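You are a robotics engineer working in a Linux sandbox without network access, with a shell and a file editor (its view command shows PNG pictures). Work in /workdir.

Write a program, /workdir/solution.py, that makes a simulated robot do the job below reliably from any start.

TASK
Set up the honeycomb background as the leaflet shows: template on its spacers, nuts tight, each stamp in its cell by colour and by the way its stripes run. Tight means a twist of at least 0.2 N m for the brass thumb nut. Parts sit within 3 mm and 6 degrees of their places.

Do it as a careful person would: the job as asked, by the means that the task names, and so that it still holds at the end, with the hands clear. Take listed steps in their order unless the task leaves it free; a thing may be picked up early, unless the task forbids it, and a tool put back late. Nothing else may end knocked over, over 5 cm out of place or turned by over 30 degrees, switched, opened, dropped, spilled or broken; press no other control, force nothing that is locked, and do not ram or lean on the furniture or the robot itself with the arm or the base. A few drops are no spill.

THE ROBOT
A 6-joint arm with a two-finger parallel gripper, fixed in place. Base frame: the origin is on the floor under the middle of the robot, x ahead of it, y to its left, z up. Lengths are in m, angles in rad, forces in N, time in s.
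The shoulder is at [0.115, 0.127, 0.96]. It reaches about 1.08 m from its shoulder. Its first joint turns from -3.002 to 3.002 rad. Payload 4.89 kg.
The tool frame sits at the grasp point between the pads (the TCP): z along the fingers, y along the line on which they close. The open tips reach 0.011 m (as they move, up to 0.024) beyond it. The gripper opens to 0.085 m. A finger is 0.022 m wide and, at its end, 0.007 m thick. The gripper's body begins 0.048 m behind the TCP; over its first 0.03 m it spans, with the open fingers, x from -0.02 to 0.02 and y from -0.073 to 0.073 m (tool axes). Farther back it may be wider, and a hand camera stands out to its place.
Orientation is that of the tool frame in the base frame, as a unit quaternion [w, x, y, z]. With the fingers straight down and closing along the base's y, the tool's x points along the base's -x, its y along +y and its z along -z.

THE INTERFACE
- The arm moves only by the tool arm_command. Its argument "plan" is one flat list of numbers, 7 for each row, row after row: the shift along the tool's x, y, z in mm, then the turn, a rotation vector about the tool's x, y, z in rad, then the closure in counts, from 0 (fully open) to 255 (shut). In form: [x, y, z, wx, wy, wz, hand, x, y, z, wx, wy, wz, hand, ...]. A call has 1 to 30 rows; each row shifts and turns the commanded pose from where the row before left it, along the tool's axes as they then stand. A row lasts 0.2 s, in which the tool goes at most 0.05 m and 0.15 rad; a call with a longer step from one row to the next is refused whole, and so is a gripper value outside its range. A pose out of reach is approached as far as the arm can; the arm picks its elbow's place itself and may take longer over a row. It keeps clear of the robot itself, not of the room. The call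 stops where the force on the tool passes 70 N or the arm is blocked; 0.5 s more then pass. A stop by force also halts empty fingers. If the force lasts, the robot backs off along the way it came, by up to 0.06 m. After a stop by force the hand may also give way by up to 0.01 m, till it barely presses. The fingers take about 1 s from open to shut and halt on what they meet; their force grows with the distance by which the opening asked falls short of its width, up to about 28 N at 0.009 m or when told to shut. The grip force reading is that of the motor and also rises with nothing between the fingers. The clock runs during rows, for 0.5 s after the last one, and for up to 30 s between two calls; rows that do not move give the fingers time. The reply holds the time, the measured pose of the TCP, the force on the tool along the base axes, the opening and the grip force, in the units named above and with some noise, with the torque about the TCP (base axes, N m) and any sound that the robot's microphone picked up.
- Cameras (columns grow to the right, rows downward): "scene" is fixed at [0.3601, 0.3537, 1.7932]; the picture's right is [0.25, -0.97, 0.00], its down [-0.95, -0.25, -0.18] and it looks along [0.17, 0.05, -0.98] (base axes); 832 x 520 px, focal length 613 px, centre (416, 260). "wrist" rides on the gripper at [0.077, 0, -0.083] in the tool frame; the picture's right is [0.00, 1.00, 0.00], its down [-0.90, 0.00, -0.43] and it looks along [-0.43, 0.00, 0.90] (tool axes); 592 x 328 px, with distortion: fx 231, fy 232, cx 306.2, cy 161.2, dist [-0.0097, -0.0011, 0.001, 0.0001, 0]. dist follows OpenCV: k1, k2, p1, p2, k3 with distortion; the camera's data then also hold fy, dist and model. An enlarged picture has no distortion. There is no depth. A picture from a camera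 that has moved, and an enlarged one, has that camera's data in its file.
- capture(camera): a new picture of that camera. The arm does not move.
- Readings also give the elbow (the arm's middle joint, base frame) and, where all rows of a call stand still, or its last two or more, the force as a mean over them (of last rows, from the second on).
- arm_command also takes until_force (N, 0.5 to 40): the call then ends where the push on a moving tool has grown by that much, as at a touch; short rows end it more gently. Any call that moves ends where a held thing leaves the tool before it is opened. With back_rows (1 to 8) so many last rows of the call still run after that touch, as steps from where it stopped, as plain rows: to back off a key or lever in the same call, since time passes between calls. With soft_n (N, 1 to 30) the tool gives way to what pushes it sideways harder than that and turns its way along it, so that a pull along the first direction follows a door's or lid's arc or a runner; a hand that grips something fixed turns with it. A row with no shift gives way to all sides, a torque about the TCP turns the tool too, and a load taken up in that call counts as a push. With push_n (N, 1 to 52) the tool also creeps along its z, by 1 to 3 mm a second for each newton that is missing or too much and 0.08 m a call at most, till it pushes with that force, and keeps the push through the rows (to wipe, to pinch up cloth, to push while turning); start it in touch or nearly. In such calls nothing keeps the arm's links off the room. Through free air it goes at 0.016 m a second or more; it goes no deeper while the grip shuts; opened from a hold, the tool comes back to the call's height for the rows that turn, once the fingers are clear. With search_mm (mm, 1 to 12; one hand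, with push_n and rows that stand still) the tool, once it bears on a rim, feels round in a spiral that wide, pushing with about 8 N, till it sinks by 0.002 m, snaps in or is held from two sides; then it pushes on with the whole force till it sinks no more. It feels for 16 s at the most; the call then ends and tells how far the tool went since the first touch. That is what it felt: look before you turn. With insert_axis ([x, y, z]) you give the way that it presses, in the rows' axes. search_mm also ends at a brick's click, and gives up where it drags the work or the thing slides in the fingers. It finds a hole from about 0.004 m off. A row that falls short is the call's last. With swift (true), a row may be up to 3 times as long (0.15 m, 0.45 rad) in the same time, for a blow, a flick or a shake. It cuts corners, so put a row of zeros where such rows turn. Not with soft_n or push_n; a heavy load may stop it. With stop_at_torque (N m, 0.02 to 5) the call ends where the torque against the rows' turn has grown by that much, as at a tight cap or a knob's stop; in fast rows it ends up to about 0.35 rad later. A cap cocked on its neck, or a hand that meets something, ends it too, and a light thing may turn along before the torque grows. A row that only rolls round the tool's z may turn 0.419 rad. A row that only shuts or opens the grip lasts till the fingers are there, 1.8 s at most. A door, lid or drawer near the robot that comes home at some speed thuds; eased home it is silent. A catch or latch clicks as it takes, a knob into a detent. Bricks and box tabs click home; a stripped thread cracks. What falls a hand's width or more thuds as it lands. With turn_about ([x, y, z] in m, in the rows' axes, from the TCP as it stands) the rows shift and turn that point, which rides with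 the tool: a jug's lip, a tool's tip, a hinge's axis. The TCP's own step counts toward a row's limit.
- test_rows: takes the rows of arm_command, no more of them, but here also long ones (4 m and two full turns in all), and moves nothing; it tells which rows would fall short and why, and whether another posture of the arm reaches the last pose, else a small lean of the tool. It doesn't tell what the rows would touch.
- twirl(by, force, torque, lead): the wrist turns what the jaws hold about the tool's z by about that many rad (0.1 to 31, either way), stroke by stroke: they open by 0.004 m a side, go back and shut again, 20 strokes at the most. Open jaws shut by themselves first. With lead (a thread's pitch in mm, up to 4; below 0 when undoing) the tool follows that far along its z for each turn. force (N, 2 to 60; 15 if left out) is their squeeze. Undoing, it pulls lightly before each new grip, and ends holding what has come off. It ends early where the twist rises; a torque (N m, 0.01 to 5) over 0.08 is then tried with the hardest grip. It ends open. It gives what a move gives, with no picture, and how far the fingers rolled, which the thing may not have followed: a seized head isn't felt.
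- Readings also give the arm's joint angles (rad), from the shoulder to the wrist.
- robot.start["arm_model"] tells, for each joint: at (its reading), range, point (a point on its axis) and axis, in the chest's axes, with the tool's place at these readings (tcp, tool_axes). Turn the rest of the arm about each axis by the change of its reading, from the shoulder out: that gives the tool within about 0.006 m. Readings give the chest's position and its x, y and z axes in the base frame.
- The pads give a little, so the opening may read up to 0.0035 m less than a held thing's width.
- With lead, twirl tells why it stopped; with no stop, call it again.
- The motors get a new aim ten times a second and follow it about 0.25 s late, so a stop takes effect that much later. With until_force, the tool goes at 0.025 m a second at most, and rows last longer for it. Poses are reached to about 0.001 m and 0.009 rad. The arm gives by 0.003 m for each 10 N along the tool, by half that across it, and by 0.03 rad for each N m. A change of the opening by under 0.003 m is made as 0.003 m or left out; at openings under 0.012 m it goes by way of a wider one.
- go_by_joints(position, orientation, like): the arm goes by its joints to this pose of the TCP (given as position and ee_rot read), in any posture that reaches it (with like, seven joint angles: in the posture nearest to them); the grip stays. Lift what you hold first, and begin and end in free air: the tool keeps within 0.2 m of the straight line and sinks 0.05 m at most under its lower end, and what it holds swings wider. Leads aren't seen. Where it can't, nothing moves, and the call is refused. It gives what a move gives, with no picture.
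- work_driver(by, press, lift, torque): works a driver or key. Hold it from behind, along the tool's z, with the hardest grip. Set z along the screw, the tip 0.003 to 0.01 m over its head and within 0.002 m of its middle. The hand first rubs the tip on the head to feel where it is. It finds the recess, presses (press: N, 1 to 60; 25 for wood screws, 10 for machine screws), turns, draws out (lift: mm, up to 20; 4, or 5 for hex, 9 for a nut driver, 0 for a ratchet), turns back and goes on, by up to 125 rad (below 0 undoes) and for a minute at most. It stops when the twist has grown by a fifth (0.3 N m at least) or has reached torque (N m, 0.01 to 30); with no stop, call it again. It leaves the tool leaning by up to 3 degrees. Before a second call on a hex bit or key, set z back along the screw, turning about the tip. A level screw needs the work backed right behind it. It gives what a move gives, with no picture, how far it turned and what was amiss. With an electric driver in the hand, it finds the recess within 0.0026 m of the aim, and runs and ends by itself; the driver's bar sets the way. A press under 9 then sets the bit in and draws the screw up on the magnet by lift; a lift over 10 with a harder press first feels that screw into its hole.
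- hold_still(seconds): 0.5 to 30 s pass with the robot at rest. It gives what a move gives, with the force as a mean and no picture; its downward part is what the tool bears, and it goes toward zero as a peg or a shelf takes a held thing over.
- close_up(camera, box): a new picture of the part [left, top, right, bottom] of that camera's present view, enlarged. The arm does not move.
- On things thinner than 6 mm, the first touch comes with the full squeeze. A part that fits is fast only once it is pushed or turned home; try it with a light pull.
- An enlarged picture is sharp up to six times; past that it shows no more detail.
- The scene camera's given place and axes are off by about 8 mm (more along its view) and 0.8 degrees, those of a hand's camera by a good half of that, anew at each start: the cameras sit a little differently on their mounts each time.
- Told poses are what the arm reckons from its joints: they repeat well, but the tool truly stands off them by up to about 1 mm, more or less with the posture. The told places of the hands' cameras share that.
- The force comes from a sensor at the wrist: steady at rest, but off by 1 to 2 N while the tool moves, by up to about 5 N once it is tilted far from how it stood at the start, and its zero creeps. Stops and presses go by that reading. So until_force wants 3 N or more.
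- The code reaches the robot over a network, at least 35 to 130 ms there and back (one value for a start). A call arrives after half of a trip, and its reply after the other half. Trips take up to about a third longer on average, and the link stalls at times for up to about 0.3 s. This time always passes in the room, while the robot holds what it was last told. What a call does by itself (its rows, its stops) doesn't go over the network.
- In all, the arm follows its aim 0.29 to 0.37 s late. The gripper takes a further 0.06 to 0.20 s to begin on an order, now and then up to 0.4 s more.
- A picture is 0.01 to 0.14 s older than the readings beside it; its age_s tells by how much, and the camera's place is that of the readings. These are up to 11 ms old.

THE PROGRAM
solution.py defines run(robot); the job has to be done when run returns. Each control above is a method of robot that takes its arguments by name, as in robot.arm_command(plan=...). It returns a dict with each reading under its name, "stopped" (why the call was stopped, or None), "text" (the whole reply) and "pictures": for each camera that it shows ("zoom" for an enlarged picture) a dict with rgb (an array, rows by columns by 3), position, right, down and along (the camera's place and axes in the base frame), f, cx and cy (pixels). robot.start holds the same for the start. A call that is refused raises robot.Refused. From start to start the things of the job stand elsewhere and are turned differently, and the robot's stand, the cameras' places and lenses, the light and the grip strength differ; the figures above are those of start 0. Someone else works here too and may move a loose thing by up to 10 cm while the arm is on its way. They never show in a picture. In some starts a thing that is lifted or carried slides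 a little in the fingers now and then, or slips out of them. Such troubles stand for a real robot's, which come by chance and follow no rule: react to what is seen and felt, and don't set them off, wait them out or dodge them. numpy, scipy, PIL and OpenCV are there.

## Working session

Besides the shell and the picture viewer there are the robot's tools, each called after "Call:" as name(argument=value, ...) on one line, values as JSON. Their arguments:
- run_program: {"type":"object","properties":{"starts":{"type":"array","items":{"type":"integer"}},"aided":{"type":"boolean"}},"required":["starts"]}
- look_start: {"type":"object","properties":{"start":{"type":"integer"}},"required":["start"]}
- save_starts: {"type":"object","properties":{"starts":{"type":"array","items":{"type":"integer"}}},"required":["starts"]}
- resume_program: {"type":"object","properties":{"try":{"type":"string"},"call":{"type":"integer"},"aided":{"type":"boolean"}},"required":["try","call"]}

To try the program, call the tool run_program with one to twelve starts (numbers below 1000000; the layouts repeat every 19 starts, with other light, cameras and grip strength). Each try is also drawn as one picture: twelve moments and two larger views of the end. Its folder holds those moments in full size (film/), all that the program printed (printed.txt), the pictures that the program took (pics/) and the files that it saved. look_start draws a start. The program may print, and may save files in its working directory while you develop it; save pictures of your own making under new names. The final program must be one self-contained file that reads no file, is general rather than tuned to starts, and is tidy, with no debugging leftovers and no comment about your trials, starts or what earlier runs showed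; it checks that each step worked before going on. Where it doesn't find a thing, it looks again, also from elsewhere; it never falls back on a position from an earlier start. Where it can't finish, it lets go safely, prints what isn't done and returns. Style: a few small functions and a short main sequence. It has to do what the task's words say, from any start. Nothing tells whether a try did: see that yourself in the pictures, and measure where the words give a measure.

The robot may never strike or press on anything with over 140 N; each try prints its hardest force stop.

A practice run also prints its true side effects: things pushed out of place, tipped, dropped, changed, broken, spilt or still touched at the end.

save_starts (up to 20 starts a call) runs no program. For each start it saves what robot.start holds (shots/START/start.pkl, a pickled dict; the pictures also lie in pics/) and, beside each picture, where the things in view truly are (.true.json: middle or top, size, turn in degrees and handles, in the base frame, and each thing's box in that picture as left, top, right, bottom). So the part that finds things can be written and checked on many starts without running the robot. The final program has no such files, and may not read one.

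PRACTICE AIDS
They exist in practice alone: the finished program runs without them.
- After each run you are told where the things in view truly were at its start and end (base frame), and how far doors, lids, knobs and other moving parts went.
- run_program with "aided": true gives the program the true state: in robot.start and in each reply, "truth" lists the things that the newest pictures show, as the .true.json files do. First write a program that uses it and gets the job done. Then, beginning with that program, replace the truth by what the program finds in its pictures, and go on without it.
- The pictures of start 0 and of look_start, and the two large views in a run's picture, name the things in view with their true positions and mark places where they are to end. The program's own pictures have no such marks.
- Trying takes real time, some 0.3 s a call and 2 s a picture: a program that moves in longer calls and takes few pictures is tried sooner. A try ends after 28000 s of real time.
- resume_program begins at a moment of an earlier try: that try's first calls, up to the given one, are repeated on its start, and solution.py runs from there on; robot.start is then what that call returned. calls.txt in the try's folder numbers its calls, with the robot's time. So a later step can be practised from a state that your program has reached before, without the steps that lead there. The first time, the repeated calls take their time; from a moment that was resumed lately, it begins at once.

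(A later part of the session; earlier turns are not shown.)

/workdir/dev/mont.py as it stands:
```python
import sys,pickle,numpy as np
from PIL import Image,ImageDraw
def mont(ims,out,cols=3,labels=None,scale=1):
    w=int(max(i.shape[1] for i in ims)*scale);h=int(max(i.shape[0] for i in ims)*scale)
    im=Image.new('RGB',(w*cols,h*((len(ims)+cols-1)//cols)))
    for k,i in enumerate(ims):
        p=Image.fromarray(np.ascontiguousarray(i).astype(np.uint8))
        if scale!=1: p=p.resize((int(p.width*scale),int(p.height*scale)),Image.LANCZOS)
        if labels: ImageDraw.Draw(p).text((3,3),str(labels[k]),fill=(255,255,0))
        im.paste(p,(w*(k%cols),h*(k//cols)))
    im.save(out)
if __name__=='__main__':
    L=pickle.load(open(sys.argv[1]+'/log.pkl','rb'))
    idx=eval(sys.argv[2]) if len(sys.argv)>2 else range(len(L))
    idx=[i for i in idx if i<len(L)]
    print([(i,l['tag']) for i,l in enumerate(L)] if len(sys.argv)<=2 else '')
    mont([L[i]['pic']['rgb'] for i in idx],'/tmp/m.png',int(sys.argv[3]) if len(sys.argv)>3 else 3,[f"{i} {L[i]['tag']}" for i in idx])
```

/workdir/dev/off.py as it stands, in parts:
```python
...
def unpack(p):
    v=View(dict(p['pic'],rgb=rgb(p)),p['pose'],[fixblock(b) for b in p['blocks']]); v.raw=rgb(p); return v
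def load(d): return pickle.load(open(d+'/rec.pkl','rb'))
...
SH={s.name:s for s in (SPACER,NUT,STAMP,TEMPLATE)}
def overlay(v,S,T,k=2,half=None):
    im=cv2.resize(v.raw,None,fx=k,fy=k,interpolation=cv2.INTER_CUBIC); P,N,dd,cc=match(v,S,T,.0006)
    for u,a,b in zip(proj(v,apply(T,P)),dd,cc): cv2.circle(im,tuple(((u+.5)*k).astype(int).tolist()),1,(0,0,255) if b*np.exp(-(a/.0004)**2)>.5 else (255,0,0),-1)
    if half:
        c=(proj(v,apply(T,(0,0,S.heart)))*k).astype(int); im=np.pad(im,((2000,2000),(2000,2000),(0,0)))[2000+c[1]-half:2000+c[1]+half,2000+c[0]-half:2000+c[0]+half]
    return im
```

```bash
cd /workdir; grep -n "=====\|MISSED\|send\|twirl\|set_down\|seated False" runs/016_start7/log.txt | cut -c1-300
```

```text
3:[  24.9] install > ===== white spacer [-100.    0.    0.]
13:[  60.7] install > ===== white spacer [100.   0.   0.]
23:[  98.5] install > ===== pink template [ 0.  0. 10.]
30:[ 128.8]      send 8 {'until_force': 5} at [ 0.1  0.1 32.2] [-1. 13.  1.] F [0.0, 0.2, -0.1] w 0.0064 stopped in row 8: the force on the tool changed by as much as was aske []
34:[ 136.1] install > ===== gold thumb nut [-100.    0.   18.]
41:[ 163.6]      send 6 {'until_force': 5} at [-99.9   0.1  54.4] [ -6.  -0. -91.] F [0.4, 0.6, 0.9] w 0.026 stopped in row 5: the force on the tool changed by as much as was aske []
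43:[ 170.7]      twirl {'by': 20, 'torque': 0.35, 'lead': 1.25} None [-0.1, 0.3, 0.4] [-0.04, -0.03, 0.01] [0.6051, 0.605, 0.8098] 0.0404 ['fingers rolled: 18.5']
44:[ 236.0]      twirl {'by': 20, 'torque': 0.35, 'lead': 1.25} None [0.3, 0.7, 0.1] [-0.09, 0.05, 0.02] [0.605, 0.6044, 0.8071] 0.0396 ['fingers rolled: 15.708']
45:[ 299.2]      twirl {'by': 20, 'torque': 0.35, 'lead': 1.25} None [0.1, 0.5, 0.3] [-0.08, 0.0, 0.01] [0.605, 0.6046, 0.8064] 0.04 ['fingers rolled: 7.749']
46:[ 360.5]      twirl {'by': 20, 'torque': 0.35, 'lead': 1.25} the twist at the wrist rose to the torque asked for [0.0, 0.4, 0.3] [-0.07, -0.02, 0.04] [0.6053, 0.604, 0.8056] 0.0408 ['fingers rolled: 4.136']
49:[ 407.9] install > ===== gold thumb nut [100.   0.  18.]
56:[ 435.9]      send 6 {'until_force': 5} at [99.7  0.9 53.7] [  3.   8. -12.] F [0.8, 0.0, 0.6] w 0.0272 stopped in row 5: the force on the tool changed by as much as was aske []
58:[ 443.0]      twirl {'by': 20, 'torque': 0.35, 'lead': 1.25} None [-0.1, 0.4, 0.0] [-0.04, -0.03, 0.0] [0.7465, 0.463, 0.8107] 0.0412 ['fingers rolled: 18.675']
59:[ 508.9]      twirl {'by': 20, 'torque': 0.35, 'lead': 1.25} None [0.2, 0.1, 0.1] [-0.04, 0.02, 0.0] [0.7462, 0.4631, 0.8084] 0.0412 ['fingers rolled: 15.708']
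60:[ 572.4]      twirl {'by': 20, 'torque': 0.35, 'lead': 1.25} the twist at the wrist rose to the torque asked for [0.2, 0.1, 0.1] [-0.02, 0.0, -0.02] [0.7465, 0.463, 0.8082] 0.0404 ['fingers rolled: 6.877']
65:[ 630.4] install > ===== gold stamp [-40.1  34.4   0. ]
76:[ 666.8] install > ===== copper stamp [-0.1 34.4  0. ]
86:[ 701.4] install > ===== teal stamp [39.9 34.4  0. ]
96:[ 738.3] install > ===== copper stamp [-60.   -0.3   0. ]
106:[ 773.6] install > ===== gold stamp [-20.   -0.2   0. ]
116:[ 807.3] install > ===== gold stamp [20.  -0.2  0. ]
127:[ 845.6] install > ===== copper stamp [60.  -0.2  0. ]
137:[ 879.6] install > ===== teal stamp [-40.  -34.9   0. ]
143:[ 903.2]      send 13 {} at [144.5   8.  112.3] [  14. -266.  127.] F [0.3, 0.4, 0.3] w 0.0 stopped in row 6: the held thing left the tool; the commanded pose is  []
144:[ 903.2]   MISSED in carry line 704 w 0.0
145:[ 903.2]   MISSED in insert line 704 w 0.0
151:[ 930.8]      send 13 {} at [ 84.7  -4.5 112.9] [ 35. -85. 744.] F [0.6, 0.1, 0.4] w 0.0 stopped in row 7: the held thing left the tool; the commanded pose is  []
152:[ 930.8]   MISSED in carry line 704 w 0.0
153:[ 930.8]   MISSED in insert line 704 w 0.0
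158:[ 970.2]      send 10 {'until_force': 6} at [198.6 -65.1  27.8] [-1322.   371.  2290.] F [2.7, -0.2, 4.3] w 0.0308 stopped in row 6: the force on the tool changed by as much as was aske []
159:[ 970.2]   MISSED in pick line 690 w 0.0308
164:[1006.0]      send 10 {'until_force': 6} at [197.9 -63.9  27.3] [-1323.   372.  2295.] F [2.2, -0.6, 2.2] w 0.0308 stopped in row 7: the force on the tool changed by as much as was aske []
165:[1006.0]   MISSED in pick line 690 w 0.0308
170:[1046.7]      send 10 {'until_force': 6} at [197.9 -64.4  24.3] [-1340.   377.  2286.] F [1.4, -1.1, 0.4] w 0.0312 stopped in row 6: the force on the tool changed by as much as was aske []
171:[1046.7]   MISSED in pick line 690 w 0.0312
176:[1089.9]      send 11 {'until_force': 6} at [198.5 -64.7  24.7] [-1345.   383.  2280.] F [1.5, -1.2, 2.0] w 0.0316 stopped in row 7: the force on the tool changed by as much as was aske []
177:[1089.9]   MISSED in pick line 690 w 0.0316
182:[1132.1]      send 10 {'until_force': 6} at [196.5 -62.   26.3] [-1318.   367.  2293.] F [1.6, -0.6, -0.6] w 0.0308 stopped in row 7: the force on the tool changed by as much as was aske []
183:[1132.1]   MISSED in pick line 690 w 0.0308
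189:[1181.5]      send 8 {} at [186.2 -44.8 110.5] [-1235.   348.  2328.] F [1.6, -0.4, -0.9] w 0.0 stopped in row 8: the held thing left the tool; the commanded pose is  []
190:[1181.5]   MISSED in carry line 704 w 0.0
191:[1181.5]   MISSED in set_down line 704 w 0.0
```

```bash
cd /workdir; sed -n '137,200p' runs/016_start7/log.txt | cut -c1-220; sed -n '34,64p' runs/016_start7/log.txt | grep -v twirl| cut -c1-200; python - <<'E'
import pickle
for d in ('runs/016_start7','runs/016_start3'):
    R=pickle.load(open(d+'/rec.pkl','rb'))
    for r in R:
        if r['tag']=='send' and r['stopped'] and 'left' in r['stopped']: print(r['clock'],r['text'][:700].replace('\n',' | ')); print()
E
```

```text
[ 879.6] install > ===== teal stamp [-40.  -34.9   0. ]
[ 884.2]   survey (99, 0.4, 0)
[ 889.4]   best_pose [100, 101] 0.74 at [340.1  59.9 -10.5] tilt 0.2
[ 889.4]   plan_grasp tool [339.6  56.   42.9] [  17. -266.  124.] held [10.4 -0.  52.6] lean 15
[ 893.5]    fit pick [102] 0.76 off [-0.3  0.8  0.4  8.6 -1.3  1.1] at [340.4  59.1 -10.2]
[ 899.4]   pick w 0.0148 err [ 0.2  0.2  0.6 -1.2 -1.6  3. ]
[ 903.2]      send 13 {} at [144.5   8.  112.3] [  14. -266.  127.] F [0.3, 0.4, 0.3] w 0.0 stopped in row 6: the held thing left the tool; the commanded pose is  []
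[ 903.2]   MISSED in carry line 704 w 0.0
[ 903.2]   MISSED in insert line 704 w 0.0
[ 909.7]   survey (103, 0.14, 0)
[ 915.2]   best_pose [104, 105] 0.72 at [238.7  36.8 -10.9] tilt 0.1
[ 915.2]   plan_grasp tool [237.8  35.9  43. ] [ 34. -83. 742.] held [ 3.5  0.  53.8] lean 5
[ 920.4]    fit pick [106] 0.87 off [ 0.1  0.2  0.3 -2.5 -2.1 -0.5] at [238.6  36.6 -10.6]
[ 926.8]   pick w 0.0148 err [ 0.6  0.7 -0.4 -1.1 -2.1  2.6]
[ 930.8]      send 13 {} at [ 84.7  -4.5 112.9] [ 35. -85. 744.] F [0.6, 0.1, 0.4] w 0.0 stopped in row 7: the held thing left the tool; the commanded pose is  []
[ 930.8]   MISSED in carry line 704 w 0.0
[ 930.8]   MISSED in insert line 704 w 0.0
[ 937.7]   survey (107, 0.14, 0)
[ 942.9]   best_pose [108, 109] 0.56 at [159.9  -1.1   6.3] tilt 90.4
[ 942.9]   plan_grasp tool [186.7 -45.8  12.9] [-1332.   370.  2290.] held [20.   0.  48.6] lean 30
[ 966.5]    fit pick [110] 0.53 off [  1.   -0.9   0.9  -3.2   3.3 -16.1] at [159.9  -2.2   7.5]
[ 970.2]      send 10 {'until_force': 6} at [198.6 -65.1  27.8] [-1322.   371.  2290.] F [2.7, -0.2, 4.3] w 0.0308 stopped in row 6: the force on the tool changed by as much as was aske []
[ 970.2]   MISSED in pick line 690 w 0.0308
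[ 978.9]   survey (111, 0.14, 0)
[ 984.0]   best_pose [112, 113] 0.56 at [160.   -1.3   6.6] tilt 90.4
[ 984.0]   plan_grasp tool [186.9 -45.9  13.2] [-1333.   370.  2289.] held [20.   0.  48.6] lean 30
[1002.2]    fit pick [114] 0.54 off [ -1.    0.7   0.8   3.5  -2.6 -13.2] at [160.   -2.3   7.7]
[1006.0]      send 10 {'until_force': 6} at [197.9 -63.9  27.3] [-1323.   372.  2295.] F [2.2, -0.6, 2.2] w 0.0308 stopped in row 7: the force on the tool changed by as much as was aske []
[1006.0]   MISSED in pick line 690 w 0.0308
[1015.1]   survey (115, 0.14, 0)
[1021.1]   best_pose [116, 117] 0.55 at [160.1  -1.    6.4] tilt 91.0
[1021.1]   plan_grasp tool [187.  -45.7  12.5] [-1344.   374.  2283.] held [20.   0.  48.6] lean 30
[1043.0]    fit pick [118] 0.54 off [  1.   -0.9   1.    5.6   8.8 -16. ] at [160.2  -2.1   7.7]
[1046.7]      send 10 {'until_force': 6} at [197.9 -64.4  24.3] [-1340.   377.  2286.] F [1.4, -1.1, 0.4] w 0.0312 stopped in row 6: the force on the tool changed by as much as was aske []
[1046.7]   MISSED in pick line 690 w 0.0312
[1055.8]   survey (119, 0.14, 0)
[1061.1]   best_pose [120, 121] 0.55 at [159.9  -0.8   6.7] tilt 91.3
[1061.1]   plan_grasp tool [187.1 -45.4  12.5] [-1349.   378.  2276.] held [20.   0.  48.6] lean 30
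[1086.0]    fit pick [122] 0.54 off [ -1.1   0.4   1.2  -7.9 -15.4  33.2] at [160.   -2.2   7.7]
[1089.9]      send 11 {'until_force': 6} at [198.5 -64.7  24.7] [-1345.   383.  2280.] F [1.5, -1.2, 2.0] w 0.0316 stopped in row 7: the force on the tool changed by as much as was aske []
[1089.9]   MISSED in pick line 690 w 0.0316
[1098.7]   survey (123, 0.14, 0)
[1104.0]   best_pose [124, 125] 0.53 at [160.3  -1.5   7.1] tilt 90.0
[1104.0]   plan_grasp tool [187.  -46.2  14.1] [-1326.   366.  2296.] held [20.  -0.  48.6] lean 30
[1128.2]    fit pick [126] 0.53 off [ -0.8   0.4   0.5   8.    3.7 -10.5] at [160.   -2.2   7.8]
[1132.1]      send 10 {'until_force': 6} at [196.5 -62.   26.3] [-1318.   367.  2293.] F [1.6, -0.6, -0.6] w 0.0308 stopped in row 7: the force on the tool changed by as much as was aske []
[1132.1]   MISSED in pick line 690 w 0.0308
[1141.0]   survey (127, 0.14, 0)
[1146.0]   best_pose [128, 129] 0.53 at [159.8  -0.9   6.5] tilt 90.8
[1146.0]   plan_grasp tool [186.3 -45.1  13.8] [-1237.   343.  2336.] held [22.9  0.  46.7] lean 35
[1171.8]    fit pick [130] 0.49 off [-1.   1.1  1.2 -3.4 -4.9 -6.5] at [160.1  -2.1   8. ]
[1177.9]   pick w 0.0148 err [-0.2 -0.   0.4  6.9  1.5 -3.9]
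[1181.5]      send 8 {} at [186.2 -44.8 110.5] [-1235.   348.  2328.] F [1.6, -0.4, -0.9] w 0.0 stopped in row 8: the held thing left the tool; the commanded pose is  []
[1181.5]   MISSED in carry line 704 w 0.0
[1181.5]   MISSED in set_down line 704 w 0.0
[1185.9] end
[ 136.1] install > ===== gold thumb nut [-100.    0.   18.]
[ 141.1]   survey (32, -0.28, 0)
[ 146.3]   best_pose [33, 34] 0.75 at [-174.3 -176.4  -10.1] tilt 0.8
[ 146.3]   plan_grasp tool [-174.  -176.7   18.3] [-11. -10. -42.] held [-0.   0.  28.4] lean 0
[ 150.2]    fit pick [35] 0.77 off [ 0.3  0.3  0.3  8.5 -1.8 41.5] at [-174.3 -176.8   -9.8]
[ 156.2]   pick w 0.0268 err [ 0.  -0.5  0.4  2.8  2.7  1.6]
[ 160.2]   best_pose [36] 0.82 at [-100.6    0.4   43.7] tilt 0.6 off [  0.4   0.3  -0.1   4.5   3.8 -27.5]
[ 163.6]      send 6 {'until_force': 5} at [-99.9   0.1  54.4] [ -6.  -0. -91.] F [0.4, 0.6, 0.9] w 0.026 stopped in row 5: the force on the tool changed by as much as was aske []
[ 163.6]   lower True foot [-0.1 -0.3  7.9]
[ 407.9]    fit seated [37, 38] 0.77 off [ -0.3   0.1  -0.6  19.6  10.3 -55.7] at [-100.3    0.1   17.4]
[ 407.9]   seated True
[ 407.9] install > ===== gold thumb nut [100.   0.  18.]
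[ 411.6]   survey (39, -0.14, 0)
[ 416.8]   best_pose [40, 41] 0.67 at [-104.1 -206.2  -10.7] tilt 0.1
[ 416.8]   plan_grasp tool [-104.1 -206.3   17.7] [ -1.  -1. 431.] held [ 0.   0.  28.4] lean 0
[ 420.9]    fit pick [42] 0.77 off [ 0.5  0.3  0.9  2.1 -6.5 13.7] at [-104.2 -206.8   -9.9]
[ 427.4]   pick w 0.0272 err [-0.4  0.3 -0.   1.6  0.9 -1.5]
[ 432.4]   best_pose [43] 0.81 at [100.9  -2.1  44.3] tilt 0.7 off [  1.    0.2   0.9  -5.8   5.1 -80.3]
[ 435.9]      send 6 {'until_force': 5} at [99.7  0.9 53.7] [  3.   8. -12.] F [0.8, 0.0, 0.6] w 0.0272 stopped in row 5: the force on the tool changed by as much as was aske []
[ 435.9]   lower True foot [-0.2 -0.3  8.2]
[ 626.2]    fit seated [44, 45] 0.78 off [  0.1   0.   -0.2   9.7   0.2 -34.2] at [100.1   0.   17.8]
[ 626.2]   seated True
[ 630.4]    fit seated [46, 47] 0.62 off [-0.  -0.2  0.8  4.2  1.3  0.4] at [-0.  -0.2 10.8]
[ 630.4]   seated True
903.2 clock: 903.2 | position: [0.7841, 0.4378, 0.8717] | ee_rot: [0.125, -0.32, 0.938, 0.044] | contact_force: [0.3, 0.4, 0.3] | wrist_torque: [-0.06, 0.05, 0.0] | grip_width: 0.0 | finger_force: 20.3 | joint angles: [0.361, 0.845, 0.0, 1.152, 2.25, 1.492, -0.286] | elbow: [0.355, 0.1192, 1.242] | joints allow a turn about the tool's z of: [3.316, -2.618] | chest position: [-0.0, -0.0, 0.9599] | chest axes: [[1.0, 0.0002, 0.0001], [-0.0002, 1.0, 0.0], [-0.0001, 0.0, 1.0]] | stopped in row 6: the held thing left the tool; the commanded pose is now the measured one

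930.8 clock: 930.8 | position: [0.733, 0.4713, 0.8723] | ee_rot: [0.045, -0.02, 0.999, 0.0] | contact_force: [0.6, 0.1, 0.4] | wrist_torque: [-0.03, 0.08, 0.03] | grip_width: 0.0 | finger_force: 20.2 | joint angles: [0.459, 0.864, 0.0, 1.049, 1.995, 1.609, 0.417] | elbow: [0.347, 0.1489, 1.2359] | joints allow a turn about the tool's z of: [2.618, -3.491] | chest position: [0.0001, -0.0, 0.9599] | chest axes: [[1.0, 0.0001, 0.0], [-0.0001, 1.0, 0.0], [0.0, 0.0, 1.0]] | stopped in row 7: the held thing left the tool; the commanded pose is now the measured one

1181.5 clock: 1181.5 | position: [0.7762, 0.371, 0.8699] | ee_rot: [-0.29, 0.694, 0.546, 0.368] | contact_force: [1.6, -0.4, -0.9] | wrist_torque: [0.13, 0.2, 0.18] | grip_width: 0.0 | finger_force: 20.0 | joint angles: [0.063, 0.831, 0.0, 1.539, 2.784, 0.658, 2.075] | elbow: [0.373, 0.0272, 1.2471] | joints allow a turn about the tool's z of: [0.873, -5.061] | chest position: [0.0001, -0.0, 0.9599] | chest axes: [[1.0, 0.0, 0.0], [0.0, 1.0, 0.0], [0.0, 0.0, 1.0]] | stopped in row 8: the held thing left the tool; the commanded pose is now the measured one

117.8 clock: 117.8 | position: [0.5038, 0.6486, 0.8289] | ee_rot: [-0.002, -0.372, 0.928, 0.002] | contact_force: [0.7, 0.2, 0.0] | wrist_torque: [-0.03, 0.12, -0.01] | grip_width: 0.0 | finger_force: 23.8 | joint angles: [0.798, 0.855, 0.0, 1.159, 2.012, 1.566, 0.035] | elbow: [0.2791, 0.234, 1.2391] | joints allow a turn about the tool's z of: [2.967, -2.967] | chest position: [-0.0001, 0.0, 0.96] | chest axes: [[1.0, 0.0002, 0.0001], [-0.0002, 1.0, -0.0001], [-0.0001, 0.0001, 1.0]] | stopped in row 10: the held thing left the tool; the commanded pose is now the measured one
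```

View /workdir/runs/016_start7/film.png

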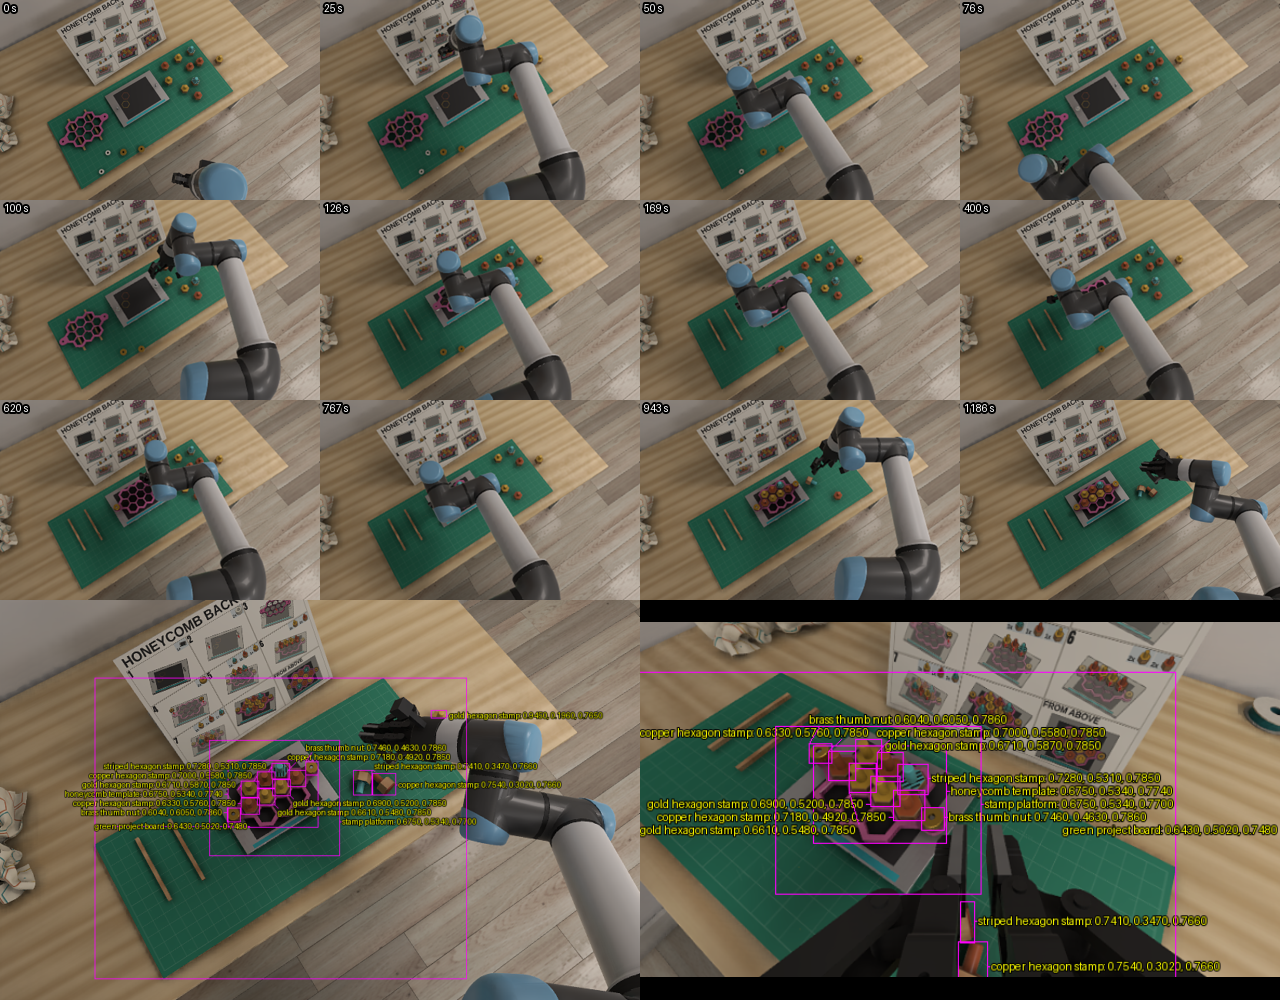

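```bash
cd /workdir; cat > dev/show.py <<'E'
exec(open('/workdir/dev/off.py').read())
R=load(sys.argv[1]); L={r['n']:r for r in R if r['tag']=='look'}; ims=[];lab=[]
F={}
for r in R:
    if r['tag']=='fit':
        for n in r['ns']: F[n]=r
k=float(sys.argv[4]) if len(sys.argv)>4 else 1
for n in eval(sys.argv[2]):
    v=unpack(L[n]['view']); im=v.raw
    if n in F and len(sys.argv)<=5: im=overlay(v,SH[F[n]['shape']],F[n]['pose'],1)
    ims.append(im); lab.append(f"{n} {L[n]['who']} {L[n]['clock']}"+(f" {F[n]['share']:.2f}" if n in F else ''))
mont(ims,'/tmp/m.png',int(sys.argv[3]) if len(sys.argv)>3 else 2,lab,k)
E
python dev/show.py runs/016_start3 "[28,29,31,35,47,59]" 2; grep "best_pose \[[0-9]*\] \|plan_grasp" runs/016_start7/log.txt | sed 's/.*lean/lean/; s/.*best_pose//' | paste - - | head -14
```

```text
lean 0	 [15] 0.75 at [-100.     0.1   41.9] tilt 0.7 off [-0.3  0.3 -1.3 -5.5 10.  89.6]
lean 0	 [22] 0.76 at [99.2  1.3 43.9] tilt 1.0 off [  0.1  -0.1  -0.6 -10.1  17.6  22. ]
lean 0	 [29] 0.71 at [ 0.3 -0.4 44.1] tilt 0.6 off [-0.2  0.2 -0.  -9.2  0.6 -0.7]
lean 0	 [36] 0.82 at [-100.6    0.4   43.7] tilt 0.6 off [  0.4   0.3  -0.1   4.5   3.8 -27.5]
lean 0	 [43] 0.81 at [100.9  -2.1  44.3] tilt 0.7 off [  1.    0.2   0.9  -5.8   5.1 -80.3]
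lean 0	 [53] 0.81 at [-40.6  33.2  31.4] tilt 0.5 off [ 0.2  0.8  1.   7.6  1.  12.9]
lean 5	 [60] 0.79 at [-0.7 34.7 30.5] tilt 0.5 off [ 0.1  0.2  0.6 -4.1  1.3 -8.2]
lean 0	 [67] 0.85 at [39.9 34.7 30.4] tilt 0.5 off [-0.3  0.5  0.2  0.1  6.9 -4. ]
lean 0	 [74] 0.74 at [-60.4  -1.3  29.3] tilt 0.5 off [ 0.5  0.  -0.3 -4.6  0.3 -3.1]
lean 0	 [81] 0.82 at [-20.7  -0.   29.7] tilt 0.4 off [-0.  -0.3 -0.1 -2.8 -2.1  8.2]
lean 10	 [89] 0.81 at [18.9  0.2 31.1] tilt 0.8 off [  0.9  -0.3  -0.3  -7.   -3.6 -14.7]
lean 5	 [96] 0.67 at [59.9  1.  29.9] tilt 0.7 off [-1.1 -0.7  0.4 -9.1  6.9  0.5]
lean 15	lean 5
lean 30	lean 30
```

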